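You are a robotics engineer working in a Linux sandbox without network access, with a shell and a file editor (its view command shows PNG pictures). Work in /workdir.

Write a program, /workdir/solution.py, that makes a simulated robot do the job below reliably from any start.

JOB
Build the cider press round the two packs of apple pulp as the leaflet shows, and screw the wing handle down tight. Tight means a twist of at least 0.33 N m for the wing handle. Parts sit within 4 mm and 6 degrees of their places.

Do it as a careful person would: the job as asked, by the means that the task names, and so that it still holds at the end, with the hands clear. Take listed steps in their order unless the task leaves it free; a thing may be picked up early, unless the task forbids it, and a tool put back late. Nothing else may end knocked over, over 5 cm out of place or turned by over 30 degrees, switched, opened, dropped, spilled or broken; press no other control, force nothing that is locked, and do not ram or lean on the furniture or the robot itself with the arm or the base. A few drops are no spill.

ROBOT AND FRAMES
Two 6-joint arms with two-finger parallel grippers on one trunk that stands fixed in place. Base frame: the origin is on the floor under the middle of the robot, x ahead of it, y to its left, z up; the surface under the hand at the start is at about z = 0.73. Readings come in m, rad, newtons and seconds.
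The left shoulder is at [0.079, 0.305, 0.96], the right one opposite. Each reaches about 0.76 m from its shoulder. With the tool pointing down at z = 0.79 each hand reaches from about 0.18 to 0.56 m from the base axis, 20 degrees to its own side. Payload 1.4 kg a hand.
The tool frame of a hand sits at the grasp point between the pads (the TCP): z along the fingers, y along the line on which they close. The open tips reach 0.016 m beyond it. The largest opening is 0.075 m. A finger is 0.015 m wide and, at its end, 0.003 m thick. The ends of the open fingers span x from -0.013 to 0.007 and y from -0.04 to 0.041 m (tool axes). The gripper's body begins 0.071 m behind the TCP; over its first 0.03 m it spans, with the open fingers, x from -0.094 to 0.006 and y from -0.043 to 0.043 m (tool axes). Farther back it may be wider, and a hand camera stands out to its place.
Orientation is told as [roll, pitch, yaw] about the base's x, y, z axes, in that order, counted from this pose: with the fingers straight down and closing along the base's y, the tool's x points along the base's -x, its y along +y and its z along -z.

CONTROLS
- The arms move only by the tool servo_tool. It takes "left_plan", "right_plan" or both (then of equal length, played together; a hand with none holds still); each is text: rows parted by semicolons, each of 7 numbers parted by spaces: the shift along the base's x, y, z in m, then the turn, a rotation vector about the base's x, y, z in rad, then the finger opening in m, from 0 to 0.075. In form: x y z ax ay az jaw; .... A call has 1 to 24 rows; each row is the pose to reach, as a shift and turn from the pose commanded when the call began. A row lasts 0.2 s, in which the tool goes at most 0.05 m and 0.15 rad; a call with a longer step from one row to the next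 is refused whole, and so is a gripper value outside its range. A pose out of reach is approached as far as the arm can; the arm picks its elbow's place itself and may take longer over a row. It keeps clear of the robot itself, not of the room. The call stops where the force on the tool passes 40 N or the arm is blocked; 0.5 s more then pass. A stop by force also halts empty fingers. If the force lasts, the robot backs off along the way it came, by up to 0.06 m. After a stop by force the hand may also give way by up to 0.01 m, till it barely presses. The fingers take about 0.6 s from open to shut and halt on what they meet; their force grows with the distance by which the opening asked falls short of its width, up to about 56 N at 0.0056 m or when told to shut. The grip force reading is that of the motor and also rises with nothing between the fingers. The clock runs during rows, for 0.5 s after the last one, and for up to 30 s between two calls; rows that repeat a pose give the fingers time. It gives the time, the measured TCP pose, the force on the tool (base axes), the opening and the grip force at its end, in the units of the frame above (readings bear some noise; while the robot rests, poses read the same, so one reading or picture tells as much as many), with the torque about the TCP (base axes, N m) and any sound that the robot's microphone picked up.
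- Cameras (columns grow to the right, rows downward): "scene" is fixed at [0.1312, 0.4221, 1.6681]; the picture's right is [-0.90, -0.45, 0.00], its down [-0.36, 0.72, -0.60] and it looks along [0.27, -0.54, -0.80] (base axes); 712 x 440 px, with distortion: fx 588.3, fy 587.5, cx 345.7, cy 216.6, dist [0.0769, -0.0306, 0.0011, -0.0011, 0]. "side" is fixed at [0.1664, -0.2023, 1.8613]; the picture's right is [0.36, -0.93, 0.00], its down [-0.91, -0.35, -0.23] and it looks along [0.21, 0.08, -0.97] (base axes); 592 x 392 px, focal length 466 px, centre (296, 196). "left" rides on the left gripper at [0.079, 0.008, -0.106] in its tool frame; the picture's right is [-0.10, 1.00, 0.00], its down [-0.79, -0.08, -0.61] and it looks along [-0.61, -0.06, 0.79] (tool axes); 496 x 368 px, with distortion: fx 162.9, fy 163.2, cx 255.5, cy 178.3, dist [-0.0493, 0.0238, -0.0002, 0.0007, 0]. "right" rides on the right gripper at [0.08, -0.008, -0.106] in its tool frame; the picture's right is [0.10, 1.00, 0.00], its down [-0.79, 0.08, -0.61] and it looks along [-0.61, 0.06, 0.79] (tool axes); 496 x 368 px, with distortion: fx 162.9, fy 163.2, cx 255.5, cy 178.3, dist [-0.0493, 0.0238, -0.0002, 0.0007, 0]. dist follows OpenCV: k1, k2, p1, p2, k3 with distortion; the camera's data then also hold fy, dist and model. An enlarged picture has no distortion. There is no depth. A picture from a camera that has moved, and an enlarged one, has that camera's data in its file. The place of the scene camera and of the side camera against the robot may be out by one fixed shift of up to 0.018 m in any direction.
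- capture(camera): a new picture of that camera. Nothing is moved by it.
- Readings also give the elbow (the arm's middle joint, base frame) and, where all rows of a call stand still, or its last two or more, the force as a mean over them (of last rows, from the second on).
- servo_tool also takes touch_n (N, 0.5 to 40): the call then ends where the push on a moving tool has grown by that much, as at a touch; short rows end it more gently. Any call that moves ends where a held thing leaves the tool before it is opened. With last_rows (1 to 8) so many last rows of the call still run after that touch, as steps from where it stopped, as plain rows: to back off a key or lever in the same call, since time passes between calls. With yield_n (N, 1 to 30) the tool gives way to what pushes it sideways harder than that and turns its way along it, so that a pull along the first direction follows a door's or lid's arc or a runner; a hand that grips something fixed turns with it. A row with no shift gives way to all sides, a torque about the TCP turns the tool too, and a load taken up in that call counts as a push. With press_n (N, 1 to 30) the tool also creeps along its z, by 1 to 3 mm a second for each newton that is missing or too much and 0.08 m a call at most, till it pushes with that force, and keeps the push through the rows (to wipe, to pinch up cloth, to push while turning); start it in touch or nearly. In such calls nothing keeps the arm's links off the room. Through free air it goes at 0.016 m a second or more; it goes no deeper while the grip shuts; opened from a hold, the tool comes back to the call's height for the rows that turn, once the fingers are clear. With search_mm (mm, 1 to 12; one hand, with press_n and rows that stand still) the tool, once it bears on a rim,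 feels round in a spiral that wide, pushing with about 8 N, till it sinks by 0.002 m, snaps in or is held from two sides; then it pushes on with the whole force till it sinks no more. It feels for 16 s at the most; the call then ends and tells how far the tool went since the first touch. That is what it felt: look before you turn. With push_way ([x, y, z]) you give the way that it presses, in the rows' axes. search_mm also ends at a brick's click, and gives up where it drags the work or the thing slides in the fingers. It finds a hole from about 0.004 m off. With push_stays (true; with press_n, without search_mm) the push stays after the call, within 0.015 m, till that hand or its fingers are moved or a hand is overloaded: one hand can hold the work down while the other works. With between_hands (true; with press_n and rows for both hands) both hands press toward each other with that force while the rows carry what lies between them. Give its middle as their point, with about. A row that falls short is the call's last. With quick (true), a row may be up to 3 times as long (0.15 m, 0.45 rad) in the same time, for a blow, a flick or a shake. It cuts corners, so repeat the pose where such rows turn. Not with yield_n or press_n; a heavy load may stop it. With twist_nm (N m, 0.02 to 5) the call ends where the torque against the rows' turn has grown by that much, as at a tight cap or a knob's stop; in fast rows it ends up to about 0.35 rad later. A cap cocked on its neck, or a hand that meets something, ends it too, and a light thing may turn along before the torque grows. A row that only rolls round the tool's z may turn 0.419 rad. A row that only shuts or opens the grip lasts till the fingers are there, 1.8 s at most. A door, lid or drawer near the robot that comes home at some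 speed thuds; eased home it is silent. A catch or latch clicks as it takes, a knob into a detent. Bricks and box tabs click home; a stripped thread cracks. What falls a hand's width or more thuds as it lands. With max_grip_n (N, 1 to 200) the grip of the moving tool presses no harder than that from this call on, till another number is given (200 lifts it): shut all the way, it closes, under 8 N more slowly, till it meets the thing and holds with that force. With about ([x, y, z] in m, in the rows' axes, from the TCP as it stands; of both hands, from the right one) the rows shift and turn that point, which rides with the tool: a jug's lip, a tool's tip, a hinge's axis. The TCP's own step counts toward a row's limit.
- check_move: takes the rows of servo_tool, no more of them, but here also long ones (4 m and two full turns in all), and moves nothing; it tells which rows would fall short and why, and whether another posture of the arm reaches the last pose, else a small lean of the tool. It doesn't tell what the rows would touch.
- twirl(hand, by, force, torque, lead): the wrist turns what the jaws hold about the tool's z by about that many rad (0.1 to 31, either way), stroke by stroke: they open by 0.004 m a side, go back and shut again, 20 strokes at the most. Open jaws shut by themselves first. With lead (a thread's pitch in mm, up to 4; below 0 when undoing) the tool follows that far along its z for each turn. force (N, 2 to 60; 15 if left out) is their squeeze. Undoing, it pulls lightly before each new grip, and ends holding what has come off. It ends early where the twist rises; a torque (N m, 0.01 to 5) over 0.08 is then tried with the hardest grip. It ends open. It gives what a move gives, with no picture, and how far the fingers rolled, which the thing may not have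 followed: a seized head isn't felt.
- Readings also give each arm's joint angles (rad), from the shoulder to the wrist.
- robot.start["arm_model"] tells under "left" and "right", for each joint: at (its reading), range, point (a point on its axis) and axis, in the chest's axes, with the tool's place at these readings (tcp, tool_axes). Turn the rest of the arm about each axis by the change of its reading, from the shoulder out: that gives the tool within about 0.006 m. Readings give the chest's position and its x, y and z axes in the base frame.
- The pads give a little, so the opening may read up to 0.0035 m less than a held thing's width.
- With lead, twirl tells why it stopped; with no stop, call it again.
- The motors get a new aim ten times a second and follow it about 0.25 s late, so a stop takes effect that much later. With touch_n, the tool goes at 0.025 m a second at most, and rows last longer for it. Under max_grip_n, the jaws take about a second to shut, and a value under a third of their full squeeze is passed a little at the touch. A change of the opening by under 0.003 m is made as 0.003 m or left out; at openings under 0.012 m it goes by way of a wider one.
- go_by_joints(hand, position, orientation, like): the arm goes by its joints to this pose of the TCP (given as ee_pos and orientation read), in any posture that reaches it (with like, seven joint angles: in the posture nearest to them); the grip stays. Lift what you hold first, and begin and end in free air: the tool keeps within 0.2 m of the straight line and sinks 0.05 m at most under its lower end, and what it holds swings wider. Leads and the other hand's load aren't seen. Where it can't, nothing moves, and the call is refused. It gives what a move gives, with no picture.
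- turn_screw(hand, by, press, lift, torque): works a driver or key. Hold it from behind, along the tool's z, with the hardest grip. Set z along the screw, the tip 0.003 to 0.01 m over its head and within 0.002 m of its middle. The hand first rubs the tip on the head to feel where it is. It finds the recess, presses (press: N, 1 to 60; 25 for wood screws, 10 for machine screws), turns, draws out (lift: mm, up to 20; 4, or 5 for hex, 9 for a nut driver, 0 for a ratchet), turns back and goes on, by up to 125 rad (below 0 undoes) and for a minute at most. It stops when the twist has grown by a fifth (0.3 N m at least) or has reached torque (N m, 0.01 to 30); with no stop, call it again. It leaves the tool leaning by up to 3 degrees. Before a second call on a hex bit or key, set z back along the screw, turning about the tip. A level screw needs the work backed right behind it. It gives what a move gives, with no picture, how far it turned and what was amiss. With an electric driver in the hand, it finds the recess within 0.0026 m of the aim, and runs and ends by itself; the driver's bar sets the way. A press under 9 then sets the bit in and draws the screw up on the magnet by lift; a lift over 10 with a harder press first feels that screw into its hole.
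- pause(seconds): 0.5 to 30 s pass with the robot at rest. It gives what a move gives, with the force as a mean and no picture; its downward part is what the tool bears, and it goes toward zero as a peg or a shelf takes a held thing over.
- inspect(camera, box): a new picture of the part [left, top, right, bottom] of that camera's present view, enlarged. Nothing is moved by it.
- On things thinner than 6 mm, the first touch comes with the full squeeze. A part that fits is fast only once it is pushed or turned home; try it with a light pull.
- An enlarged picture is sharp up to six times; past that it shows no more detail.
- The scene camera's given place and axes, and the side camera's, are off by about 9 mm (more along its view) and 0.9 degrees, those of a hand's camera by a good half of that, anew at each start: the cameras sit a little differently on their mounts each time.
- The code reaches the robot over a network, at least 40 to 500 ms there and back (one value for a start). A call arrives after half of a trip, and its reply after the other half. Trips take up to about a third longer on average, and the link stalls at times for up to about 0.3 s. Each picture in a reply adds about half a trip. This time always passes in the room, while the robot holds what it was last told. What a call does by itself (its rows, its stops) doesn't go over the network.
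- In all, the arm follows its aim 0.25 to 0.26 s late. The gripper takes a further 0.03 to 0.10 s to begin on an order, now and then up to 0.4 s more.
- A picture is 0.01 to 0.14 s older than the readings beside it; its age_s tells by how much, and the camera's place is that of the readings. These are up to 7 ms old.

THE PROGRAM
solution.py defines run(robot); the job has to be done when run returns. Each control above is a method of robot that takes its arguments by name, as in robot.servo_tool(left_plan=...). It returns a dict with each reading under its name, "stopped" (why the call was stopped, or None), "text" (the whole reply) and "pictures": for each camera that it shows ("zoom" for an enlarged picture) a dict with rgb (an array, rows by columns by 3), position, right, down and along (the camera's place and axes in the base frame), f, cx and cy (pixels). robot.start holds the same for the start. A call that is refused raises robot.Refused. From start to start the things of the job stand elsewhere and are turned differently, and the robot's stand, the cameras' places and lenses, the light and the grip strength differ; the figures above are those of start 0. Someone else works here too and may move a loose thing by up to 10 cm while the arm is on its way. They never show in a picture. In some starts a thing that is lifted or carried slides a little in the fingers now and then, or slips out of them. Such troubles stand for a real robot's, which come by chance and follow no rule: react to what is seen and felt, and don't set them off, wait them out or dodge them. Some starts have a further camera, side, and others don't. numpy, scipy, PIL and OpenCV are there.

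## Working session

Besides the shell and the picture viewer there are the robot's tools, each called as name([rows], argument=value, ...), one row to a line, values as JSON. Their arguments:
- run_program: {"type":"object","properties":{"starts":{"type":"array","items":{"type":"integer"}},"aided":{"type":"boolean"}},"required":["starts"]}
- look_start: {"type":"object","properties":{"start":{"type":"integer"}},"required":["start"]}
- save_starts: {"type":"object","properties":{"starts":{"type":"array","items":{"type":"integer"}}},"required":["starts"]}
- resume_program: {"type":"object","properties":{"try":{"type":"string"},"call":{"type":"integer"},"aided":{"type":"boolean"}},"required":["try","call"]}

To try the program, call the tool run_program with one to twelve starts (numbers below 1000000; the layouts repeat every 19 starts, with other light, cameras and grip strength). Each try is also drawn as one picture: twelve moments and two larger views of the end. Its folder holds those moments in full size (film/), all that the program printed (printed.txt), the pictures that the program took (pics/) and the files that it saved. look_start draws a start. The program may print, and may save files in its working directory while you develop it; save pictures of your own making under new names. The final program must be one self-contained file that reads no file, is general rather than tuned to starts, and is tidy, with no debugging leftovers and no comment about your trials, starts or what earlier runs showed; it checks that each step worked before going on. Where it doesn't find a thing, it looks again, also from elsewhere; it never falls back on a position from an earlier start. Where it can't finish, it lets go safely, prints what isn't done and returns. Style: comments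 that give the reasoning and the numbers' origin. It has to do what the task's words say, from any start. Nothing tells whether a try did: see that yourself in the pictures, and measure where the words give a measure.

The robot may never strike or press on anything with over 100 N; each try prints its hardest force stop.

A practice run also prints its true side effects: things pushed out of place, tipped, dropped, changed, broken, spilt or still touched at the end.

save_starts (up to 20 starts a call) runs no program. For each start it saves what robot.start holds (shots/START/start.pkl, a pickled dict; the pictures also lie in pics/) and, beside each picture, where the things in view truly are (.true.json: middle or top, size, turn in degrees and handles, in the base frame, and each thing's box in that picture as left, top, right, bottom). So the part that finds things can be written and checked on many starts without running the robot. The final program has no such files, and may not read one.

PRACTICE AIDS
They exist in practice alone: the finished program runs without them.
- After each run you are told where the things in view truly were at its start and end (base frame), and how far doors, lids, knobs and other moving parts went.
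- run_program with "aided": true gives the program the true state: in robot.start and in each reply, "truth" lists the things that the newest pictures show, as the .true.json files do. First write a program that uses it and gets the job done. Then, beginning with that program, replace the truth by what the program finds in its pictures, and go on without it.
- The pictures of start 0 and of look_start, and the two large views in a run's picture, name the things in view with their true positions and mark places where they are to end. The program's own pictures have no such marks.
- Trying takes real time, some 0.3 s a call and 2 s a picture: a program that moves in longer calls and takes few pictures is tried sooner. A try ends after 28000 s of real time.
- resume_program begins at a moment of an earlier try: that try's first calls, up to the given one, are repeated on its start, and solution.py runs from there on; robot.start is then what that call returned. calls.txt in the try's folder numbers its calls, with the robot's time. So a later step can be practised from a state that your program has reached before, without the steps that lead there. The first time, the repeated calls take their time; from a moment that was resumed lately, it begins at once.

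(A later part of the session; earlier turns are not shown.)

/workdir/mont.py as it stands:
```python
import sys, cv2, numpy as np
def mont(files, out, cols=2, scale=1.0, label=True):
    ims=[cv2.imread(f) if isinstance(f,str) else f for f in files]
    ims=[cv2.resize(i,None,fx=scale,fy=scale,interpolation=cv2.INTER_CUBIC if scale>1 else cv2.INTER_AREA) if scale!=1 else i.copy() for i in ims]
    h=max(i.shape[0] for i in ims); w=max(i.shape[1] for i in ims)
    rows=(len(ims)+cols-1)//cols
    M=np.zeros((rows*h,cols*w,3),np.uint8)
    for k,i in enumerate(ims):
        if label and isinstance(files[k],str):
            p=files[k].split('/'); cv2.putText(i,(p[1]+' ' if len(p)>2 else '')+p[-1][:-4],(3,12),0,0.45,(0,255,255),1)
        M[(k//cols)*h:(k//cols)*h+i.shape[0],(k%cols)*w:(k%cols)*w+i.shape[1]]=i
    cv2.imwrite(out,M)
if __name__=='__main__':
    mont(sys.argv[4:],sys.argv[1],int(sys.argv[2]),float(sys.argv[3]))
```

```bash
cd /workdir; cat src/i_cell.py src/h_sight.py; cat exp/w2.py; cat exp/dev.py exp/ckpt.py
```

```text
# ------------------------------------------------------------- the workplace
class Thing(Frame):
    def __init__(self, belief, kind, parent, local, spread):
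        super().__init__(belief, parent, local, spread)
        self.kind, self.fitted = kind, False

    @property
    def shape(self):
        return self.kind.shape

    @property
    def name(self):
        return self.kind.name

    @property
    def middle(self):
        return apply(self.T, self.shape.middle)


class Cell:
    """The robot, its cameras and the things before it, as far as they are known."""

    def __init__(self, robot):
        self.robot, self.belief, self.kinds = robot, Belief(), part_kinds()
        self.arms = {hand: Arm(robot, self.belief, hand) for hand in SIDE}
        self.cameras = {name: Camera(self.belief, name, picture, self.arms.get(name))
                        for name, picture in robot.start["pictures"].items()}
        self.things, self.pan = [], None
        # The table, and the plate and post of the robot's own stand.
        self.fixtures = [(box_shape(0.17, 1.2, -1.2, 1.2, 0.6, TABLE_Z, step=0.5), np.eye(4)),
                         (box_shape(-0.2, 0.168, -0.428, 0.428, 0.8, 0.883, step=0.02), np.eye(4)),
                         (box_shape(-0.17, -0.07, -0.05, 0.05, 0.875, 1.7, step=0.03), np.eye(4))]

    def add(self, kind, parent, local, spread):
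        self.things.append(Thing(self.belief, self.kinds[kind], parent, local, spread))
        return self.things[-1]

    def forget(self, thing):
        self.things.remove(thing)
        self.belief.retire(thing)

    def other(self, arm):
        return next(a for a in self.arms.values() if a is not arm)

    def boards(self):
        return [t for t in self.things if t.name in ("board", "rack", "full rack")]

    def front(self):
        """The table begins at about this x: 50 to 70 mm before the boards."""
        return min((apply(t.T, t.shape.corners)[:, 0].min() for t in self.boards()), default=0.24) - 0.06

    def screens(self, camera, but=None):
        """All that may hide something from a camera or in a shot, in its frame."""
        bodies = [(t.shape, t.T) for t in self.things if t is not but and not isinstance(t.parent, Arm)]
        bodies += camera.robot_then if isinstance(camera, Shot) else self.robot_before(camera)
        to_camera = inv(camera.T)
        return [(shape, to_camera @ T) for shape, T, *owner in bodies + self.fixtures[1:3] if owner != [but]]

    def robot_before(self, camera):
        """The arms and what they hold, but for the camera's own housing."""
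        bodies = [(arm.held.shape, arm.held.T, arm.held) for arm in self.arms.values() if arm.held]
        for arm in self.arms.values():
            bodies += [body for body in arm.bodies() if not (arm is camera.parent and body[0] is STALK)]
        return bodies

    def hidden(self, camera, pts):
        """Which of the points the arms hide from a camera, or hid in a shot."""
        rays = pts - camera.T[:3, 3]
        ranges = np.linalg.norm(rays, axis=1)
        bodies = camera.robot_then if isinstance(camera, Shot) else self.robot_before(camera)
        depths = [shape.depth(apply(inv(T), camera.T[:3, 3]), rays / ranges[:, None] @ T[:3, :3]) for shape, T, *_ in bodies]
        return np.min(depths, 0) < ranges

    def shoot(self, camera, pts=None):
        """Take a picture, enlarged round the points if there are any; None if they are out of view."""
        if pts is None:
            reply = self.robot.capture(camera=camera.name)
        elif box := camera.box_round(pts):
            reply = self.robot.inspect(camera=camera.name, box=box)
        else:
            return None
        return Shot(camera, next(iter(reply["pictures"].values())), self.robot_before(camera))

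    def try_fit(self, shot, thing):
        """Fit a thing to a shot; None if too little of it would be in view."""
        X, screens = inv(shot.T) @ thing.T, self.screens(shot, thing)
        outline = Outline(shot.view, thing.shape, X, screens)
        if outline.share.sum() < 3:
            return None
        prior = self.belief.spread(thing, shot) + np.diag(spread6(0.3, 0.1) ** 2)
        fit = match(shot.view, outline, X, prior, thing.kind.rough)
        if np.abs(apply(fit.pose, thing.shape.corners) - apply(X, thing.shape.corners)).max() > 0.006:
            # So far from where it was expected, other edges of it are in view.
            outline = Outline(shot.view, thing.shape, fit.pose, screens)
            if outline.share.sum() >= 3:
                fit = Fit(shot.view, outline, X, prior, thing.kind.rough, twist_of(inv(X) @ fit.pose), [3, 2, 1])
        fit.good = fit.quality > (0.5 if thing.name == "pan" else 0.4) and fit.surprise < 40
        return fit

    def track(self, shot, thing):
        """Fit a thing to a shot, and take the result in if it is good."""
        fit = self.try_fit(shot, thing)
        if fit and fit.good:
            self.take_in(fit, thing, shot)
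        return fit

    def take_in(self, fit, frame, camera):
        # However many edges agree, lens and model leave about 0.1 mm and 0.05 degrees.
        soften = np.linalg.inv(np.eye(6) + fit.info @ np.diag(spread6(0.1, 0.05) ** 2))
        self.belief.fuse(frame, camera, fit.pose, soften @ fit.info, soften @ fit.pull)

    def look(self, camera, things, pts=None):
        """Take a picture round `pts` (or round the things) and track the things in turn."""
        shot = self.shoot(camera, np.vstack([apply(t.T, t.shape.points) for t in things]) if pts is None else pts)
        if shot is None:
            return {}
        fits = {thing: self.track(shot, thing) for thing in things}
        self.belief.retire(shot)
        return {thing: fit for thing, fit in fits.items() if fit}

    def measure(self, thing, base, point, enough, most=3, also=()):
        """Look from the cameras that tell most, till `point` of a thing is known against `base` to `enough` (m).

        Returns the fits of the thing.
        """
        near = apply(base.T, base.shape.points) if isinstance(base, Thing) else np.zeros((0, 3))
        near = near[np.linalg.norm(near - apply(thing.T, point), axis=1) < 0.07]
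        pts = np.vstack([apply(thing.T, thing.shape.points), near])
        things = [t for t in (base, *also, thing) if isinstance(t, Thing)]
        cameras, fits = list(self.cameras.values()), []

        def doubt(cov):
            H = adjoint(pose(None, -point)) @ self.belief.relation(thing, base)
            spread = H @ cov @ H.T
            return math.sqrt(np.trace(spread[:3, :3]) + 0.025 ** 2 * np.trace(spread[3:, 3:]))

        def promise(camera):
            box, cov = camera.box_round(pts), self.belief.cov
            for t in things if box else ():
                X = inv(camera.T) @ t.T
                outline = Outline(camera.lens.enlarged(box), t.shape, X, self.screens(camera, t), 150)
                if outline.share.sum() >= 3:
                    H, info = self.belief.relation(t, camera), outline.promise(X, t.kind.rough)
                    PH = cov @ H.T
                    cov = cov - PH @ np.linalg.solve(np.eye(6) + info @ H @ PH, info) @ PH.T
            return doubt(cov)

        while cameras and len(fits) < most:
            now, outlook = doubt(self.belief.cov), [promise(camera) for camera in cameras]
            if any(fit.good for fit in fits) and (now < enough or min(outlook) > 0.88 * now):
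                break
            fit = self.look(cameras.pop(int(np.argmin(outlook))), things, pts).get(thing)
            fits += [fit] if fit else []
        return fits

    def find_fingers(self, arm):
        """A hand's camera sits some millimetres off its given place: measure that on the fingers."""
        camera, jaws = self.cameras[arm.hand], finger_shape([1, -1], arm.opening)
        shot = self.shoot(camera, apply(arm.T, jaws.edges[jaws.edges[:, 14] < 2, :3]))
        self.belief.retire(shot)
        X = inv(camera.T) @ arm.T
        prior = self.belief.spread(arm, camera) + np.diag(spread6(0.3, 0.1) ** 2)
        fit = match(shot.view, Outline(shot.view, jaws, X), X, prior, 0.0004)
        if fit.quality > 0.45:
            self.take_in(fit, arm, camera)
        return fit.quality > 0.45

    def obstacles(self, arm=None, skip=()):
        """What `arm` must keep clear of; with no arm, all that stays where it is."""
        bodies = [(t.shape, t.T) for t in self.things if t not in skip and not isinstance(t.parent, Arm)]
        if arm:
            other = self.other(arm)
            bodies += other.bodies() + ([(other.held.shape, other.held.T)] if other.held else [])
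        return bodies + self.fixtures
# --------------------------------------------------------------------- sight
class Camera(Frame):
    """A camera, fixed or on an arm. The task gives 9 mm and 0.9 degrees for the former, half for the latter."""

    def __init__(self, belief, name, picture, arm=None):
        self.name, self.lens = name, View(picture)
        if arm:
            super().__init__(belief, arm, inv(arm.reading) @ self.lens.given, spread6(4, 0.6))
        else:
            super().__init__(belief, None, self.lens.given, spread6([10, 10, 14], 0.9))

    def box_round(self, pts):
        """The part of the picture that holds the points, enlarged six times at the most; None if out of view."""
        pts = apply(inv(self.T), pts)
        px = self.lens.project(pts[pts[:, 2] > 0.02])
        size = np.array([self.lens.width, self.lens.height], float)
        if not self.lens.inside(px).any():
            return None
        low, high = np.clip(px.min(0), 0, size), np.clip(px.max(0), 0, size)
        half = size / 2 * min(1, max(1 / 6, 1.12 * ((high - low) / size).max()))
        middle = np.clip((low + high) / 2, half, size - half)
        return [int(round(v)) for v in np.r_[middle - half, middle + half]]


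class Shot(Frame):
    """A picture with the place that its camera had, which later findings still refine."""

    def __init__(self, camera, picture, robot_then):
        super().__init__(camera.belief, camera, np.eye(4), np.zeros(6))
        self.attach(None)
        self.name, self.view, self.robot_then = camera.name, View(picture), robot_then


class Outline:
    """The edge samples of a shape at pose X (camera frame) that neither it nor `screens` hide."""

    def __init__(self, lens, shape, X, screens=(), most=500):
        self.lens = lens
        points, tangents, stretch, sharp = shape.outline(inv(X)[:3, 3])
        pick = np.linspace(0, len(points) - 1, min(len(points), 2 * most)).astype(int)
        self.points, self.tangents = points[pick], tangents[pick]
        ends = apply(X, sharp[pick])
        ranges = np.linalg.norm(ends, axis=1)
        px, _, length = self.place(X)
        keep = lens.inside(px) & (ends[:, 2] > 0.02) & (length * ranges > 0.25 * lens.focal[0])
        for k, (screen, T) in enumerate([(shape, X), *screens]):
            if keep.any():
                rays = (ends[keep] / ranges[keep, None]) @ T[:3, :3]
                keep[keep] = screen.depth(inv(T)[:3, 3], rays, 0.0006) > ranges[keep] - (0.003 if k else 0.0012)
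        self.points, self.tangents = self.points[keep], self.tangents[keep]
        self.count = int(keep.sum())
        self.scale = lens.focal[0] / np.maximum(ends[keep, 2], 0.02)
        _, index, members = np.unique(stretch[pick][keep], return_inverse=True, return_counts=True)
        # A stretch of edge counts as one measurement, and a short one as less.
        self.share = 1 / np.maximum(members[index], 4)

    def place(self, X):
        """Pixels and normals of the samples at pose X, and how many pixels a metre along the edge makes."""
        px = self.lens.project(apply(X, self.points))
        along = (self.lens.project(apply(X, self.points + 1e-4 * self.tangents)) - px) / 1e-4
        length = np.linalg.norm(along, axis=1) + 1e-9
        return px, along[:, ::-1] * [-1, 1] / length[:, None], length

    def motion(self, X):
        """How the pixels move with a twist of the shape: [sample, 2, 6]."""
        px = self.lens.project(apply(X, self.points))
        moved = np.array([nudged(X, 1e-6 * twist) for twist in np.eye(6)])
        return np.moveaxis(self.lens.project(apply(moved, self.points)) - px, 0, 2) / 1e-6

    def error(self, rough):
        """Spread (px) of a stretch about the model, for a shape that is true to `rough` m."""
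        return np.hypot(0.45, rough * self.scale)

    def promise(self, X, rough):
        """The information on the pose that a picture is likely to give, if half of the edges show."""
        J = np.einsum("nij,ni->nj", self.motion(X), self.place(X)[1])
        return J.T @ (J * (0.5 * self.share / self.error(rough) ** 2)[:, None])


class Fit:
    """The pose of an outline that suits a picture best, from a start and held by a prior at X0."""

    def __init__(self, view, outline, X0, prior, rough, start, gates):
        firmness, error = np.linalg.inv(prior), outline.error(rough)
        X = nudged(X0, start)
        for gate in (*gates, 0, 0):
            gate = np.hypot(gate, np.hypot(0.9, error))
            px, normals, _ = outline.place(X)
            offsets, strengths = view.edges_near(px, normals, int(2.5 * gate.max() + 1))
            strengths = strengths * np.exp(-0.5 * (offsets / gate[:, None]) ** 2)
            best = np.arange(outline.count), strengths.argmax(1)
            miss, match = offsets[best], strengths[best]
            J = np.einsum("nij,ni->nj", outline.motion(X), normals)
            weights = match * outline.share / (gate ** 2 - 0.9 ** 2)
            self.pose, self.info, self.pull = X, J.T @ (J * weights[:, None]), J.T @ (weights * miss)
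            away = twist_of(inv(X0) @ X)
            X = nudged(X, np.linalg.solve(self.info + firmness, self.pull - firmness @ away))
        self.stretches = outline.share.sum()
        self.quality = float(match @ outline.share / self.stretches)
        self.surprise = float(away @ firmness @ away)
        self.merit = 3 * self.quality * min(self.stretches, 40) - self.surprise / 2


def match(view, outline, X0, prior, rough):
    """Fit an outline to a picture; where the prior leaves it more than a few pixels, try many starts."""
    px, normals, _ = outline.place(X0)
    motion = outline.motion(X0)
    across = np.einsum("nij,ni->nj", motion, normals)
    reach = math.sqrt(np.einsum("ni,ij,nj->n", across, prior, across).mean())
    fits = [Fit(view, outline, X0, prior, rough, np.zeros(6), [min(reach, 5), min(reach / 2, 2)])]
    if reach > 2:
        rng = np.random.default_rng(1)
        root = np.linalg.cholesky(prior)
        few = rng.permutation(outline.count)[:160]
        draws = 1.3 * rng.normal(size=(int(min(4000, 300 * reach)), 6))
        blur = min(8, 2 + int(reach / 4))
        while True:
            moved = px[few] + np.einsum("nij,hj->hni", motion[few] @ root, draws)
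            scores = view.edge_score(moved, normals[few], blur).mean(1) - 0.002 * (draws ** 2).sum(1)
            draws = draws[np.argsort(-scores)[:25]]
            if blur <= 1:
                break
            draws = np.vstack([draws, np.repeat(draws, 30, 0) + rng.normal(size=(750, 6)) * min(0.5, blur / reach)])
            blur = int(blur / 1.5)
        tried = [np.zeros(6)]
        for twist in draws @ root.T:
            if len(tried) < 5 and all(np.abs(across @ (twist - other)).mean() > 1.5 for other in tried):
                tried.append(twist)
                fits.append(Fit(view, outline, X0, prior, rough, twist, [3, 2, 1]))
    return max(fits, key=lambda fit: fit.merit)


def wing_state(w,wing,tag):
    c=w.cell; L=inv(c.pan.T)@wing.T; log('WING',tag,mm(L[:3,3]),'yaw %.0f tilt %.1f'%(yaw_of(L)/DEG,tilt_of(L)/DEG))
def stroke(w,arm,most,press):
    c=w.cell; axis=c.pan.T[:3,3]; wing=arm.held; T0=arm.T; hub=apply(inv(arm.T),wing.middle)
    Ts=np.array([shifted(turned(T0,-a*UP,axis),-0.003*a/(2*math.pi)*UP) for a in np.arange(0,most,5*DEG)])
    q,r=arm.solve(Ts); ok=(r>0.25)&(arm.room(q,arm.opening,c.obstacles(arm),0.004)>0.002); Ts=Ts[:max(1,int(np.cumprod(ok).sum()))]
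    log('WING stroke',5*len(Ts)-5)
    for part in np.array_split(Ts,max(1,len(Ts)//6)):
        arm.move([arm.aim_for(T,-press*UP,hub) for T in part],0.015)
        wing_state(w,wing,'turned F %s tq %s'%(arm.force,arm.torque))
TIP=np.array([0,0,0.008])
def crank_tools(c,wing):
    best=None; a=np.arange(12)*math.pi/6; pts=wing.T[:3,3]+np.c_[0.034*np.cos(a),0.034*np.sin(a),0*a+WING_H-0.006]
    for arm in c.arms.values():
        d=wing.T[:3,3]-arm.foot[:3,3]; az=math.atan2(d[1],d[0])
        for tilt in np.arange(0,56,5)*DEG:
            R=rz(az)@ry(-tilt)@TOOL_DOWN
            q,r=arm.solve(shifted(pose(R,-R@TIP),np.vstack([pts,pts+0.025*UP]))); cost=tilt+2*max(0,0.3-r.min())+10*(r.min()<0.08)
            if best is None or cost<best[0]: best=cost,arm,R,tilt
    log('WING crank',best[1].hand,best[3]/DEG,best[0]); return best[1:3]
def look_wing(w,wing,tag):
    c=w.cell; c.measure(wing,c.pan,np.zeros(3),0.0004,3); wing_state(w,wing,tag)
def main(robot,s):
    w,(b,)=begin(robot); c=w.cell; wing=[t for t in c.things if t.name=='wing'][0]; arm=b.arm
    w.lower(b,0.0); wing_state(w,wing,'lowered')
    arm.move([arm.aim_for(arm.T,-5*UP,wing.local[:3,3])],0.004); wing_state(w,wing,'pressed F %s'%arm.force)
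    look_wing(w,wing,'seen')
    stroke(w,arm,65*DEG,5); wing.loosen(spread6(0.5,1)); look_wing(w,wing,'seen')
    arm.load=0.0,np.zeros(3); arm.move([arm.aim_for(arm.T)],0.004); wing.attach(None); arm.held=None
    arm.fingers(b.opening); arm.retrim(); arm.line(shifted(arm.T,0.04*UP),0.01); wing.loosen(spread6(2,4)); look_wing(w,wing,'released')
    checkpoint(w,[])
    arm,R=crank_tools(c,wing)
    if arm is not b.arm: park(c,b.arm,apply(wing.T,wing.shape.corners))
    w.set_fingers(arm,0.0)
    def tool(a,z): return pose(R,[*c.pan.T[:2,3],z]+0.034*rz(a)[:,0]-R@TIP)
    for turn in range(3):
        a0=yaw_of(wing.T)+math.pi/2+50*DEG; z=wing.T[2,3]+WING_H-0.006
        if turn==0:
            travel(c,arm,tool(a0,z+0.028)); arm.settle(tool(a0,z),0.002); arm.trim=np.zeros(6); a=a0
        for half in range(2):
            k=np.arange(1,13); arm.move([arm.aim_for(tool(a-j*15*DEG,z-0.003*(half/2+j/24))) for j in k],0.012); a-=math.pi
            e=apply(arm.T,TIP)-apply(tool(a,z-0.0015*(half+1)),TIP); log('WING tip err',mm(e@rz(a)),'F',arm.force@rz(a))
        wing.local=pose(rz(a-22*DEG-math.pi/2),[*c.pan.T[:2,3],wing.T[2,3]-0.003]); wing.loosen(spread6([0.5,0.5,2],[1,1,8])); look_wing(w,wing,'cranked')
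    checkpoint(w,[])
    # is the pan fixed? push on the hub toward the spindle's axis
    T0=arm.T; P0=c.pan.T.copy(); n=-rz(a)[:,0]; arm.line(shifted(T0,0.010*n),0.005)
    for F in (6,12,18):
        arm.move([arm.aim_for(arm.T,F*n,TIP)],0.005); log('WING push',F,'moved',mm(gap(T0,arm.T)[0]@rz(a)),'F',arm.force@rz(a),'aim',mm(gap(arm.reading,arm.aim)[0]))
        if norm(gap(T0,arm.T)[0])>0.022: break
    arm.line(T0,0.005); arm.line(shifted(T0,0.03*UP)); print('ok')
import pickle, os, time, sys, traceback, io
np.set_printoptions(precision=4,suppress=True,linewidth=200)
_LOG=open('log.txt','w')
def log(*a):
    print('%3d'%REC.n,*a,file=_LOG,flush=True)
def mm(v): return np.round(np.asarray(v)*1000,1)
def dg(v): return np.round(np.asarray(v)/DEG,2)
class Rec:
    def __init__(s,robot):
        s.r=robot; s.start=robot.start; s.Refused=robot.Refused; s.n=0; s.f=open('rec.pkl','wb'); s.dump('start',{},robot.start); s.last=robot.start; s.truth=robot.start.get('truth')
    def dump(s,name,k,r):
        r=dict(r); r['pictures']={c:{**p,'rgb':cv2.imencode('.png',p['rgb'])[1]} for c,p in r.get('pictures',{}).items()}
        pickle.dump((name,k,r),s.f); s.f.flush()
    def __getattr__(s,name):
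        def f(**k):
            r=getattr(s.r,name)(**k); s.n+=1; s.dump(name,k,r); s.truth=r.get('truth',s.truth)
            extra=[l for l in r['text'].split('\n') if l and not l.startswith(('left_','right_','time_s','chest','picture','left joints allow','right joints allow'))]
            if name not in('capture','inspect','check_move'):
                s.last=r
                if r['stopped'] or extra: log('   >>',name,r['stopped'],extra)
            return r
        return f
# ---- checkpoints: the whole object graph, with code objects and shapes by name
exec(open('/workdir/exp/ckpt.py').read())
# ---- overlays
_OV={}
def _flush():
    os.makedirs('ov',exist_ok=True)
    for n,im in list(_OV.items()):
        cv2.imwrite('ov/%04d.jpg'%n,im,[1,85])
    _OV.clear()
_shoot=Cell.shoot
def shoot(self,camera,pts=None):
    _flush(); s=_shoot(self,camera,pts)
    if s: s.n=REC.n; _canvas(s)
    return s
def _canvas(s):
    if s.n not in _OV:
        im=cv2.imread('ov/%04d.jpg'%s.n) if os.path.exists('ov/%04d.jpg'%s.n) else None
        if im is None:
            im=cv2.resize(s.view.rgb[:,:,::-1],None,fx=744/s.view.width,fy=744/s.view.width,interpolation=cv2.INTER_CUBIC); cv2.putText(im,'%d %s'%(s.n,s.name),(3,18),0,0.6,(0,255,255),2)
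        _OV[s.n]=im
    return _OV[s.n]
Cell.shoot=shoot
_fit=Fit.__init__
def _fit_init(self,view,outline,X0,*a):
    _fit(self,view,outline,X0,*a); self.X0=X0; self.px=outline.place(self.pose)[0]
Fit.__init__=_fit_init
_track=Cell.track
def track(self,shot,thing,*a,**k):
    fit=_track(self,shot,thing,*a,**k)
    if fit:
        t=twist_of(inv(fit.X0)@fit.pose); log('  see',shot.n,shot.name,thing.name,'q%.2f n%.0f s%.0f'%(fit.quality,fit.stretches,fit.surprise),mm(t[:3]),dg(t[3:]),'' if fit.good else 'BAD')
        im=_canvas(shot)
        for p in (fit.px+.5)*744/shot.view.width-.5: cv2.circle(im,(int(p[0]*16),int(p[1]*16)),10,(0,255,0) if fit.good else (255,0,255),-1,cv2.LINE_AA,4)
    return fit
Cell.track=track
NAMES={'oak stave':'stave','pack of apple pulp':'pack','half round plate':'plate','basket hoop':'hoop','bridge block':'block','thrust collar':'collar'}
def true_things(s):
    import json,glob
    d={}
    for f in glob.glob(f'/workdir/shots/{s%19}/pics/*.true.json'):
        for t in json.load(open(f))['things']: d[(t['name'],tuple(t['centre']))]=t
    return list(d.values())
def run(robot):
    global REC
    REC=Rec(robot); s=int(os.getcwd().split('start')[-1].split('_')[0])
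    try: main(REC,s)
    except Exception:
        log(traceback.format_exc()); print(traceback.format_exc()[-600:])
    _flush()
import pickle,copyreg,zlib
def _mine(c): return isinstance(c,type) and globals().get(c.__name__) is c and c.__module__==Arm.__module__
def _blank(c): return c.__new__(c)
def _view(d):
    v=View.__new__(View); v.__dict__.update(d); v.rgb=cv2.imdecode(v.rgb,1); v.colour=colour_of(v.rgb); return v
def _named(kinds):
    d={'cls:'+k:v for k,v in globals().items() if _mine(v)}
    d.update({'PALM':PALM,'SH':SHOULDER,'STALK':STALK,'F1':FINGERS[1],'F-1':FINGERS[-1],**{'L%d'%j:s for j,s in LIMBS}})
    for k,v in kinds.items(): d['kind:'+k]=v; d['shape:'+k]=v.shape
    d['kinds']=kinds; d['robot']=globals().get('REC'); return d
class _Call:
    def __init__(s,f): s.f=f
    def __call__(s,*a): return s.f(*a)
_CALLS={'blank':_Call(_blank),'view':_Call(_view)}
def save(name,obj,cell):
    ids={id(v):k for k,v in {**_named(cell.kinds),**_CALLS}.items() if v is not None}
    class P(pickle.Pickler):
        def persistent_id(s,o): return ids.get(id(o))
        def reducer_override(s,o):
            if type(o) is View: return _CALLS['view'],({**o.__dict__,'fields':{},'colour':None,'rgb':cv2.imencode('.png',o.rgb)[1]},)
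            if _mine(type(o)): return _CALLS['blank'],(type(o),),o.__dict__
            return NotImplemented
    with open(name,'wb') as f: P(f).dump(obj)
_KINDS=[]
def load(name):
    if not _KINDS: _KINDS.append(part_kinds())
    d={**_named(_KINDS[0]),**_CALLS}
    class U(pickle.Unpickler):
        def persistent_load(s,k): return d.get(k)
    return U(open(name,'rb')).load()
```

```bash
cd /workdir; cat src/k_find.py; cat devlib.py | head -60; cat lg; cat /tmp/p2.py
```

```text
# ------------------------------------------------------------ finding things
def level_grid(low, high, step):
    """Points [row, column, 2] of a level plane; rows run along x and columns along y."""
    return np.stack(np.meshgrid(*(np.arange(a, b, step) for a, b in zip(low, high)), indexing="ij"), -1)


def patch(middle, half_x, half_y, height):
    """Points all through a box that stands on `middle`."""
    steps = np.linspace(-1, 1, 4)
    return np.array(list(itertools.product(half_x * steps, half_y * steps, (0, height)))) + middle


def laid_flat(shot, image, grid, z):
    """What `image` (of the shot's size) shows at each point of a level plane, and where that is in view."""
    pts = apply(inv(shot.T), np.dstack([grid, np.full(grid.shape[:2], z)]))
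    px = shot.view.project(pts)
    seen = shot.view.inside(px) & (pts[..., 2] > 0.05)
    return cv2.remap(image, px.astype(np.float32), None, cv2.INTER_LINEAR, borderMode=cv2.BORDER_REPLICATE), seen


def redness(rgb):
    """1 for the red paint, 0 for oak and all else."""
    c = rgb.astype(np.float32)
    return np.clip(((c[..., 0] - c[..., 1:].max(-1)) / (c[..., 0] + 20) - 0.42) / 0.12, 0, 1)


def red_at(shot, pts):
    column, row = np.round(shot.view.project(apply(inv(shot.T), pts))).astype(int).T
    return redness(shot.view.rgb[np.clip(row, 0, shot.view.height - 1), np.clip(column, 0, shot.view.width - 1)]).mean()


def near(shots, T):
    """The shots that have the place T in view, the finest first."""
    places = {shot: apply(inv(shot.T), T[:3, 3]) for shot in shots}
    shots = [shot for shot, p in places.items() if p[2] > 0.02 and shot.view.inside(shot.view.project(p), -40)]
    return sorted(shots, key=lambda shot: norm(places[shot]) / shot.view.focal[0])


def resting(shape, up):
    """The pose of a shape on level ground at the origin, with its own direction `up` pointing up."""
    up = unit(up)
    R = rot(unit(np.cross(up, UP) + [1e-9, 0, 0]) * math.acos(up[2]))
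    pts = shape.points @ R.T
    return pose(R, -np.r_[(R @ shape.middle)[:2], pts[:, 2].min()])


class Relief:
    """The level edges on which several shots agree, layer by layer over a piece of the table.

    An edge that lies in a layer falls on the same line from every camera; all others are scattered.
    """

    STEP, LAYER = 0.0025, 0.003

    def __init__(self, cell, shots, low, high):
        self.shots, self.grid, self.layers = shots, level_grid(low, high, self.STEP), {}
        self.images = []
        for shot in shots:
            view = shot.view
            px = level_grid((4, 4), (view.height, view.width), 8)[..., ::-1]
            hidden = cell.hidden(shot, apply(shot.T, 1.5 * view.rays(px))).reshape(px.shape[:2])
            free = cv2.resize(cv2.erode(np.float32(~hidden), None), (view.width, view.height))
            self.images.append(np.dstack([view.colour, free]))

    def layer(self, k):
        if k not in self.layers:
            total, count = 0, 1.0
            for shot, image in zip(self.shots, self.images):
                flat, seen = laid_flat(shot, image, self.grid, TABLE_Z + k * self.LAYER)
                seen = np.float32(seen) * flat[..., 3]
                total, count = total + edge_field(flat[..., :3].copy()) * seen[..., None], count + seen
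            self.layers[k] = cv2.split(cv2.GaussianBlur(total / count[..., None], (0, 0), 0.7))
        return self.layers[k]

    def search(self, shape, rests, span, count, front):
        """Scores and poses of the best `count` places beyond x = `front` for a shape in any of `rests`, turned by up to `span`."""
        best, poses = np.full(self.grid.shape[:2], -1, np.float32), []
        which = np.zeros(best.shape, int)
        for rest in rests:
            eye = apply(inv(rest), [0, 0, 50])
            points, tangents, _, sharp = shape.outline(eye)
            ranges = np.linalg.norm(sharp - eye, axis=1)
            shown = shape.depth(eye, (sharp - eye) / ranges[:, None], 0.0006) > ranges - 0.0012
            points, tangents = apply(rest, points), tangents @ rest[:3, :3].T
            pick = np.nonzero(shown & (np.abs(tangents[:, 2]) < 0.6))[0]
            pick = pick[np.linspace(0, len(pick) - 1, min(len(pick), 90)).astype(int)]
            points, angles = points[pick], np.arctan2(tangents[pick, 1], tangents[pick, 0])
            layers = [self.layer(round((z - TABLE_Z) / self.LAYER)) for z in points[:, 2]]
            for yaw in np.linspace(0, span, math.ceil(span * np.linalg.norm(points[:, :2], axis=1).max() / 0.005), False):
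                score = np.zeros_like(best)
                for (i, j), angle, layer in zip(np.round(points @ rz(-yaw)[:, :2] / self.STEP).astype(int), angles, layers):
                    here = np.s_[max(-i, 0):len(best) - max(i, 0), max(-j, 0):best.shape[1] - max(j, 0)]
                    there = np.s_[max(i, 0):len(best) - max(-i, 0), max(j, 0):best.shape[1] - max(-j, 0)]
                    score[here] += math.cos(2 * (angle + yaw)) * layer[0][there] - math.sin(2 * (angle + yaw)) * layer[1][there]
                score /= len(points)
                which[score > best] = len(poses)
                best = np.maximum(best, score)
                poses.append(pose(rz(yaw)) @ rest)
        best[self.grid[..., 0] < front] = -1
        found = []
        for _ in range(count):
            at = np.unravel_index(best.argmax(), best.shape)
            found.append((float(best[at]), shifted(poses[which[at]], [*self.grid[at], 0])))
            best[np.linalg.norm(self.grid - self.grid[at], axis=2) < 0.012] = -1
        return found


# How each kind may lie: its direction that points up, and the turn (degrees) after which it looks the same.
# A part that was set down on a board's edge leans by about 20 degrees, or has fallen over.
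RESTS = {"board": [(UP, 180)], "full rack": [(UP, 360)], "hoop": [(UP, 180)],
         "plate": [(UP, 360), ((1, 0, 0), 360), ((0.5, 0, -1), 360)],
         "block": [(UP, 180), ((0, 1, 0), 180)], "stave": [(UP, 180), ((1, 0, 0), 180)],
         "collar": [(UP, 1), ((0.4, 0, 1), 360)],
         "pack": [(UP, 360), ((1, 0, 0), 180), ((-1, 0, 0), 180)],
         "wing": [(UP, 180), ((0.4, 0, 1), 360), ((0, 0.3, 1), 360), (-UP, 180)] + [((1, y, 0), 360) for y in (-0.2, 0, 0.2)]}
LOOKALIKES = {"hoop": range(12, 180, 12), "pack": [90]}    # turns that only a close fit tells apart
PLACES = level_grid((0.15, -0.7), (0.95, 0.7), 0.005)
WING_CORE = [[0, -0.035, 0.022], [0, -0.012, 0.02], [0, 0.012, 0.02], [0, 0.035, 0.022]]
GROUNDS = ["full rack", "board"]
PARTS = ["pack", "pack", "hoop", "plate", "plate", "block", "collar", "wing"]


def allowance(thing, shots):
    """What to add to a candidate's score, for its kind and the way it lies."""
    up = thing.T[2, 2]
    if thing.name == "wing":
        return 0.3 * np.mean([red_at(shot, apply(thing.T, WING_CORE)) for shot in near(shots, thing.T)[:4]]) - 0.15 - 0.08 * (up < -0.5)
    # Standing staves hide each other, any two long edges pass for a lying one, and packs are lumpy.
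    return {"full rack": 0.08, "stave": 0.14 if up > 0.5 else -0.08, "pack": 0.04}.get(thing.name, 0)


class Scout:
    """Finds the pan and the parts, and finds them again when they have been moved."""

    def __init__(self, cell):
        self.cell = cell
        self.before = {arm: [] for arm in cell.arms.values()}

    def red_disc(self, shot):
        """For each point of PLACES, how much a shot shows a red disc of the pan's size there."""
        r = np.linalg.norm(level_grid((-0.17, -0.17), (0.171, 0.171), 0.005), axis=2)
        disc, ring = r < 0.095, (r > 0.135) & (r < 0.17)
        red, seen = laid_flat(shot, redness(shot.view.rgb), PLACES, TABLE_Z + 0.04)
        return cv2.filter2D(red * seen, -1, np.float32(disc / disc.sum() - ring / ring.sum()))

    def bearing(self, shot, pan):
        """Take in the direction in which a shot shows the red disc, which is true to about 8 mm; returns if it did."""
        score = self.red_disc(shot) * (np.linalg.norm(PLACES - pan.T[:2, 3], axis=2) < 0.12)
        if score.max() > 0.55:
            peak = np.r_[PLACES.reshape(-1, 2)[score.argmax()], TABLE_Z]
            ray = unit(peak - shot.T[:3, 3]) @ pan.T[:3, :3]
            info = block_diag(np.eye(3) - np.outer(ray, ray), np.zeros((3, 3))) / 0.008 ** 2
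            self.cell.belief.fuse(pan, shot, inv(shot.T) @ pose(pan.T[:3, :3], peak), info)
        self.cell.belief.retire(shot)
        return score.max() > 0.55

    def find_pan(self):
        """The pan is the red disc on which the cameras agree; its spout and rib tell its turn."""
        cell = self.cell
        shots = [cell.shoot(camera) for camera in cell.cameras.values()]
        spot = PLACES.reshape(-1, 2)[cv2.GaussianBlur(sum(map(self.red_disc, shots)), (0, 0), 4).argmax()]
        pan = cell.add("pan", None, pose(None, [*spot, TABLE_Z]), spread6([40, 40, 0.5], [0.05, 0.05, 6]))
        cameras = [cell.cameras[shot.name] for shot in shots if self.bearing(shot, pan)]
        shots = [cell.shoot(camera, 1.15 * pan.shape.points + pan.T[:3, 3]) for camera in cameras]

        def merit(T):
            pan.local = T
            return sum(fit.merit for shot in shots if (fit := cell.try_fit(shot, pan)))

        # The slots repeat every 45 degrees.
        for turns in ((-15, 0, 15), range(0, 360, 45)):
            pan.local = max([pan.local @ pose(rz(a * DEG)) for a in turns], key=merit)
        fits = [cell.track(shot, pan) for shot in shots]
        for shot in shots:
            cell.belief.retire(shot)
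        if any(fit and fit.good for fit in fits):
            cell.pan = pan
        else:
            cell.forget(pan)
        return cell.pan is not None

    def set_out(self):
        """Calibrate arms and cameras, and find the pan, the boards and all the parts."""
        cell = self.cell
        # Till the things are known, the hands keep over the height of the tallest: first the spindle, then the staves.
        cell.fixtures.append((box_shape(0.25, 1.0, -0.9, 0.9, TABLE_Z, TABLE_Z + 0.21, step=0.1), np.eye(4)))
        middle = patch([0.5, 0, TABLE_Z], 0.12, 0.25, 0.05)
        for arm in cell.arms.values():
            park(cell, arm, middle)
            cell.find_fingers(arm)
        tries = 0
        while not self.find_pan():
            if (tries := tries + 1) > 2:
                raise Trouble("the pan is not to be seen")
            for arm in cell.arms.values():
                vantage(cell, arm, middle, self.before[arm])
        cell.fixtures[-1] = box_shape(0.25, 1.0, -0.9, 0.9, TABLE_Z, TABLE_Z + 0.125, step=0.1), np.eye(4)
        place = pose(None, cell.pan.T[:3, 3] + [0.15, 0, 0])
        leaflet = cell.add("leaflet", None, place, spread6([20, 20, 1], [0.2, 1.5, 4]))
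        for camera in cell.cameras.values():
            if camera.parent is None:
                cell.look(camera, [leaflet])
        rack = next(t for t in self.find(GROUNDS + PARTS) if t.name == "full rack")
        del cell.fixtures[-1]
        # The staves are easier to find together; each is looked at before it is taken.
        rack.kind = cell.kinds["rack"]
        for place in RACK_PLACES:
            cell.add("stave", rack, pose(None, place), spread6([0.8, 2, 0.3], [0.5, 1, 1.5])).attach(None)

    def views(self, arm, pts, count):
        """Shots of the points from new places of a hand's camera, and from the fixed cameras while nothing hides them."""
        cell, shots, own = self.cell, [], self.cell.cameras[arm.hand]
        fixed = [camera for camera in cell.cameras.values() if camera.parent is None]
        for k in range(count + 1):
            if k < count:
                vantage(cell, arm, pts, self.before[arm])
                # The pan is a mark for where the camera is.
                if all(fit.good for fit in cell.look(own, [cell.pan]).values()):
                    shots.append(cell.shoot(own, pts))
            elif fixed:
                park(cell, arm, pts)
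            for camera in list(fixed):
                if k == count or cell.hidden(camera, pts).mean() < 0.04:
                    shots.append(cell.shoot(camera, pts))
                    fixed.remove(camera)
        return [shot for shot in shots if shot]

    def survey(self):
        """Shots of the table on both sides of the pan."""
        cell, shots, middle = self.cell, [], self.cell.pan.T[:3, 3]
        for hand, arm in cell.arms.items():
            camera, pts = cell.cameras[hand], patch(middle, 0.15, 0.15, 0.15)
            # Two postures round the pan calibrate the arm roughly; at first its camera may be out by 0.1 rad.
            for _ in range(2):
                vantage(cell, arm, pts, self.before[arm])
                if len(self.before[arm]) == 1:
                    self.bearing(cell.shoot(camera), cell.pan)
                cell.look(camera, [cell.pan])
            side = patch(middle + [-0.04, 0.32 * SIDE[hand], 0], 0.22, 0.19, 0.08)
            shots += self.views(arm, side, 4)
            park(cell, arm, pts)
        return shots

    def find(self, wanted, spot=None):
        """Find things of the wanted kinds, round `spot` or anywhere, looking from ever new places; returns them."""
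        cell, shots, found, wanted, visited = self.cell, [], [], list(wanted), []
        low, high = (None, None) if spot is None else (spot[:2] - 0.2, spot[:2] + 0.2)
        for attempt, enough in enumerate((0.72, 0.72, 0.7, 0.68, 0.66, 0.64)):
            if spot is None:
                low, high = (0.15, cell.pan.T[1, 3] - 0.6), cell.pan.T[:2, 3] + [0.25, 0.65]
                shots += self.survey()
            else:
                arm, half = cell.arms["left" if spot[1] > 0 else "right"], 0.08 if attempt else 0.15
                shots += self.views(arm, patch([*spot[:2], TABLE_Z], half, half, 0.1), 2)
                visited.append(spot)
            doubts = []
            for group in ([name for name in wanted if (name in GROUNDS) == first] for first in (True, False)):
                if group:
                    things, spots = self.identify(shots, group, low, high, enough)
                    found, doubts = found + things, doubts + spots
                    for thing in things:
                        wanted.remove(thing.name)
            if not wanted:
                break
            fresh = [p for p in doubts if all(norm(p - old) > 0.04 for old in visited)]
            spot = fresh[0] if fresh and attempt != 2 else None
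        for shot in shots:
            cell.belief.retire(shot)
        if wanted:
            raise Trouble("not to be seen: " + ", ".join(wanted))
        return found

    def examine(self, name, T, shots):
        """Add a thing at about the pose T and fit it to the shots; returns it and how well its edges show."""
        cell = self.cell
        thing = cell.add(name, None, T, np.zeros(6))
        lean = 0.1 if name in GROUNDS else 0.25 / thing.shape.radius
        thing.loosen(spread6([3, 3, min(3, 5 * lean)], [lean, lean, 5]), pose(None, apply(T, thing.shape.middle)))
        fits = [fit for shot in near(shots, T) if (fit := cell.track(shot, thing))]
        return thing, sum(fit.quality * fit.stretches for fit in fits) / (10 + sum(fit.stretches for fit in fits))

    def overlaps(self, name, T, depth):
        """Whether a thing at T would lie in the pan, or reach into a thing that is known."""
        shape = self.cell.kinds[name].shape
        return norm((apply(T, shape.middle) - self.cell.pan.T[:3, 3])[:2]) < 0.12 or any(clearance(shape, T, t.shape, t.T, 0.001)[0] < -depth
                   or (t.name == name and norm(apply(T, shape.middle) - apply(t.T, shape.middle)) < 0.4 * shape.radius)
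                   for t in self.cell.things)

    def identify(self, shots, wanted, low, high, enough):
        """Add those of the `wanted` kinds that the shots show between two corners with a score of `enough`.

        The right kind in the right place scores 0.7 to 1, wood grain and shadows under 0.65. Each
        thing found sharpens what is known of the cameras, so the search is repeated for the rest.
        Returns the things, and the places of the best candidates that fell short.
        """
        cell, relief, tries, found, doubts = self.cell, Relief(self.cell, shots, low, high), [], [], []
        for name in dict.fromkeys(wanted):
            shape, count, hits = cell.kinds[name].shape, wanted.count(name), []
            for up, span in RESTS[name]:
                rests = [shifted(resting(shape, up), [0, 0, TABLE_Z + z]) for z in (0, BOARD)[:2 - (name in GROUNDS)]]
                best = relief.search(shape, rests, span * DEG, count + 25, cell.front())
                best = list(itertools.islice((hit for hit in best if not self.overlaps(name, hit[1], 0.011)), count + 3))
                hits += best + [(score, turned(T, a * DEG * UP, apply(T, shape.middle)))
                                for score, T in best[:count] for a in LOOKALIKES.get(name, ())]
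            for score, T in hits:
                with cell.belief.trial():
                    thing, quality = self.examine(name, T, shots)
                    tries.append((score + quality + allowance(thing, shots), name, thing.T))
                    cell.things.remove(thing)
        wanted = list(wanted)
        for score, name, T in sorted(tries, key=lambda one: -one[0]):
            if name in wanted and not self.overlaps(name, T, 0.006):
                if score >= enough:
                    found.append(self.examine(name, T, shots)[0])
                    found[-1].score = score
                    wanted.remove(name)
                else:
                    doubts.append(apply(T, cell.kinds[name].shape.middle))
        if found and wanted:
            more, doubts = self.identify(shots, wanted, low, high, enough)
            found += more
        return found, doubts
import pickle,glob,json,sys,os
for _f in sorted(glob.glob('/workdir/src/*.py')): exec(compile(open(_f).read(),_f,'exec'))
exec(open('/workdir/exp/ckpt.py').read())
from mont import mont
np.set_printoptions(precision=4,suppress=True,linewidth=170)
def loadpics(run):
    log,pics=pickle.load(open(glob.glob(f'/workdir/runs/{run}*/log.pkl')[0],'rb'))
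    for p in pics: p['rgb']=cv2.imdecode(p['png'],1)
    return log,pics
def samples(v,shape,T,occ=(),idx=None):
    """T: part in camera frame"""
    eye=inv(T)[:3,3]; P,Dn,ids,sharp=shape.outline(eye)
    Pc=apply(T,P); px=v.project(Pc); t=v.project(Pc+1e-4*Dn@T[:3,:3].T)-px; L=np.linalg.norm(t,axis=1)
    n=(t/(L[:,None]+1e-12))[:,::-1]*[-1,1]
    if idx is None:
        Ps=apply(T,sharp); dist=np.linalg.norm(Ps,axis=1)
        ok=v.inside(px)&(Pc[:,2]>0.02)&(L>0.25e-4*v.focal[0]/Pc[:,2])
        for sh,To in [(shape,T)]+list(occ):
            Ti=inv(To); ok&=sh.depth(Ti[:3,3],(Ps/dist[:,None])@Ti[:3,:3].T,0.0006)>dist-0.0012
        idx=np.nonzero(ok)[0]
    return Pc[idx],px[idx],n[idx],idx
def jac(v,Pc,c):
    px=v.project(Pc); J=[]
    for k in range(6):
        e=np.eye(3)[k%3]*1e-6
        J.append((v.project(Pc+(e if k<3 else np.cross(e,Pc-c)))-px)/1e-6)
    return np.stack(J,-1)
def bump(T,d,c): return shifted(turned(T,d[3:],c),d[:3])
def match1(v,px,n,sig):
    off,s=v.edges_near(px,n,int(2.5*sig+2)); w=s*np.exp(-0.5*(off/sig)**2); k=w.argmax(1); r=np.arange(len(px))
    return off[r,k],w[r,k]
def refine(v,shape,T,sigs=(6,4,3,2,1.5,1.2,1.2),occ=(),prior=(0.02,0.2)):
    for sig in sigs:
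        Pc,px,n,_=samples(v,shape,T,occ)
        if len(px)<10: return T,0
        c=Pc.mean(0); J=np.einsum('nij,ni->nj',jac(v,Pc,c),n); r,w=match1(v,px,n,sig)
        T=bump(T,np.linalg.solve(J.T@(J*w[:,None])/sig**2+np.diag(np.repeat(prior,3)**-2.),J.T@(w*r)/sig**2),c)
    return T,w.mean()
def draw(v,items,scale=1.0,label='',occ=(),gamma=1.0):
    im=cv2.resize((255*(v.rgb[:,:,::-1]/255.)**gamma).astype(np.uint8),None,fx=scale,fy=scale,interpolation=cv2.INTER_CUBIC)
    for k,(sh,T) in enumerate(items):
        Pc,px,n,_=samples(v,sh,T,[x for j,x in enumerate(items) if j!=k]+list(occ))
        for p in (px+.5)*scale-.5: cv2.circle(im,(int(round(p[0]*16)),int(round(p[1]*16))),8,(0,255,0),-1,cv2.LINE_AA,4)
    cv2.putText(im,label,(3,15),0,0.6,(0,255,255),2); return im
def rectify(v,T,o,a,b,ext,res=0.0002,grid=0.01,gamma=0.7):
    """T part in camera; plane o+s*a+t*b; ext=(s0,s1,t0,t1); t upward in picture"""
    s=np.arange(ext[0],ext[1],res); t=np.arange(ext[3],ext[2],-res); S,Tt=np.meshgrid(s,t)
    P=np.array(o)+S[...,None]*np.array(a)+Tt[...,None]*np.array(b)
    im=cv2.remap(v.rgb[:,:,::-1].copy(),v.project(apply(T,P)).astype(np.float32),None,cv2.INTER_CUBIC)
    im=(255*(im/255.)**gamma).astype(np.uint8); ov=im.copy()
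    for g in np.arange(np.ceil(ext[0]/grid),ext[1]/grid):
        x=int(round((g*grid-ext[0])/res)); cv2.line(ov,(x,0),(x,9999),(255,255,0),1); cv2.putText(im,'%d'%round(g*grid*1000),(x+1,10),0,0.35,(255,255,255))
    for g in np.arange(np.ceil(ext[2]/grid),ext[3]/grid):
        y=int(round((ext[3]-g*grid)/res)); cv2.line(ov,(0,y),(9999,y),(255,255,0),1); cv2.putText(im,'%d'%round(g*grid*1000),(1,y-1),0,0.35,(255,255,255))
    return cv2.addWeighted(im,0.7,ov,0.3,0)
def truth(s):
    d={}
    for f in glob.glob(f'/workdir/shots/{s}/pics/*.true.json'):
        for t in json.load(open(f))['things']: d[(t['name'],tuple(t['centre']))]=t
    return list(d.values())
#!/bin/bash
# lg RUN [pattern]: condensed log
f=$(ls -d /workdir/runs/$1* | head -1)/log.txt
grep -E "${2:-PLAN|SEATED|BAD|REVISED|False|>>|Trouble|Lost|Error|TROUBLE|WING}" $f | cut -c1-${W:-165}
exec(open('/workdir/devlib.py').read())
import time
def desc(c):
    T=c.T@c.grip; return '%s e%d o%d d%d c%.1f'%(np.round(T[:2,3],2),math.asin(min(1,-T[2,2]))/DEG,(c.opening-c.width)*1000,c.drop*1000,c.cost)
only=os.environ.get('ONLY','').split()
for s in map(int,sys.argv[1:]):
    c,sc=load('/workdir/scenes/%d.pkl'%s); T0=time.time()
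    print('=====',s,np.round(c.pan.T[:2,3],2))
    for step in leaflet_steps():
        if step[0].name=='stave' and (not only or 'stave' in only): step=stave_order(c,step)
        for seat in step:
            t0=time.time(); things=[t for t in c.things if t.name==seat.name and not t.fitted]; out=[]; t=things[0]
            for _ in range(4 if not only or seat.name in only else 0):
                try: a,b=plan(c,things,seat)
                except Trouble as e: out.append('NONE'); break
                t=a.station.thing
                out.append('%s w%d z%d: %s > %s'%(a.arm.hand[0],a.width*1000,1000*apply(a.grip,[0,0,.006])[2],desc(a),desc(b)))
                t.local=b.T
                if b.station.seat: break
            if out: print(seat.name,int(yaw_of(seat.local)/DEG),'%.0fs'%(time.time()-t0),' || '.join(out),flush=True)
            t.local=c.pan.T@seat.local; t.fitted=True
    print('total %.0fs'%(time.time()-T0))
```

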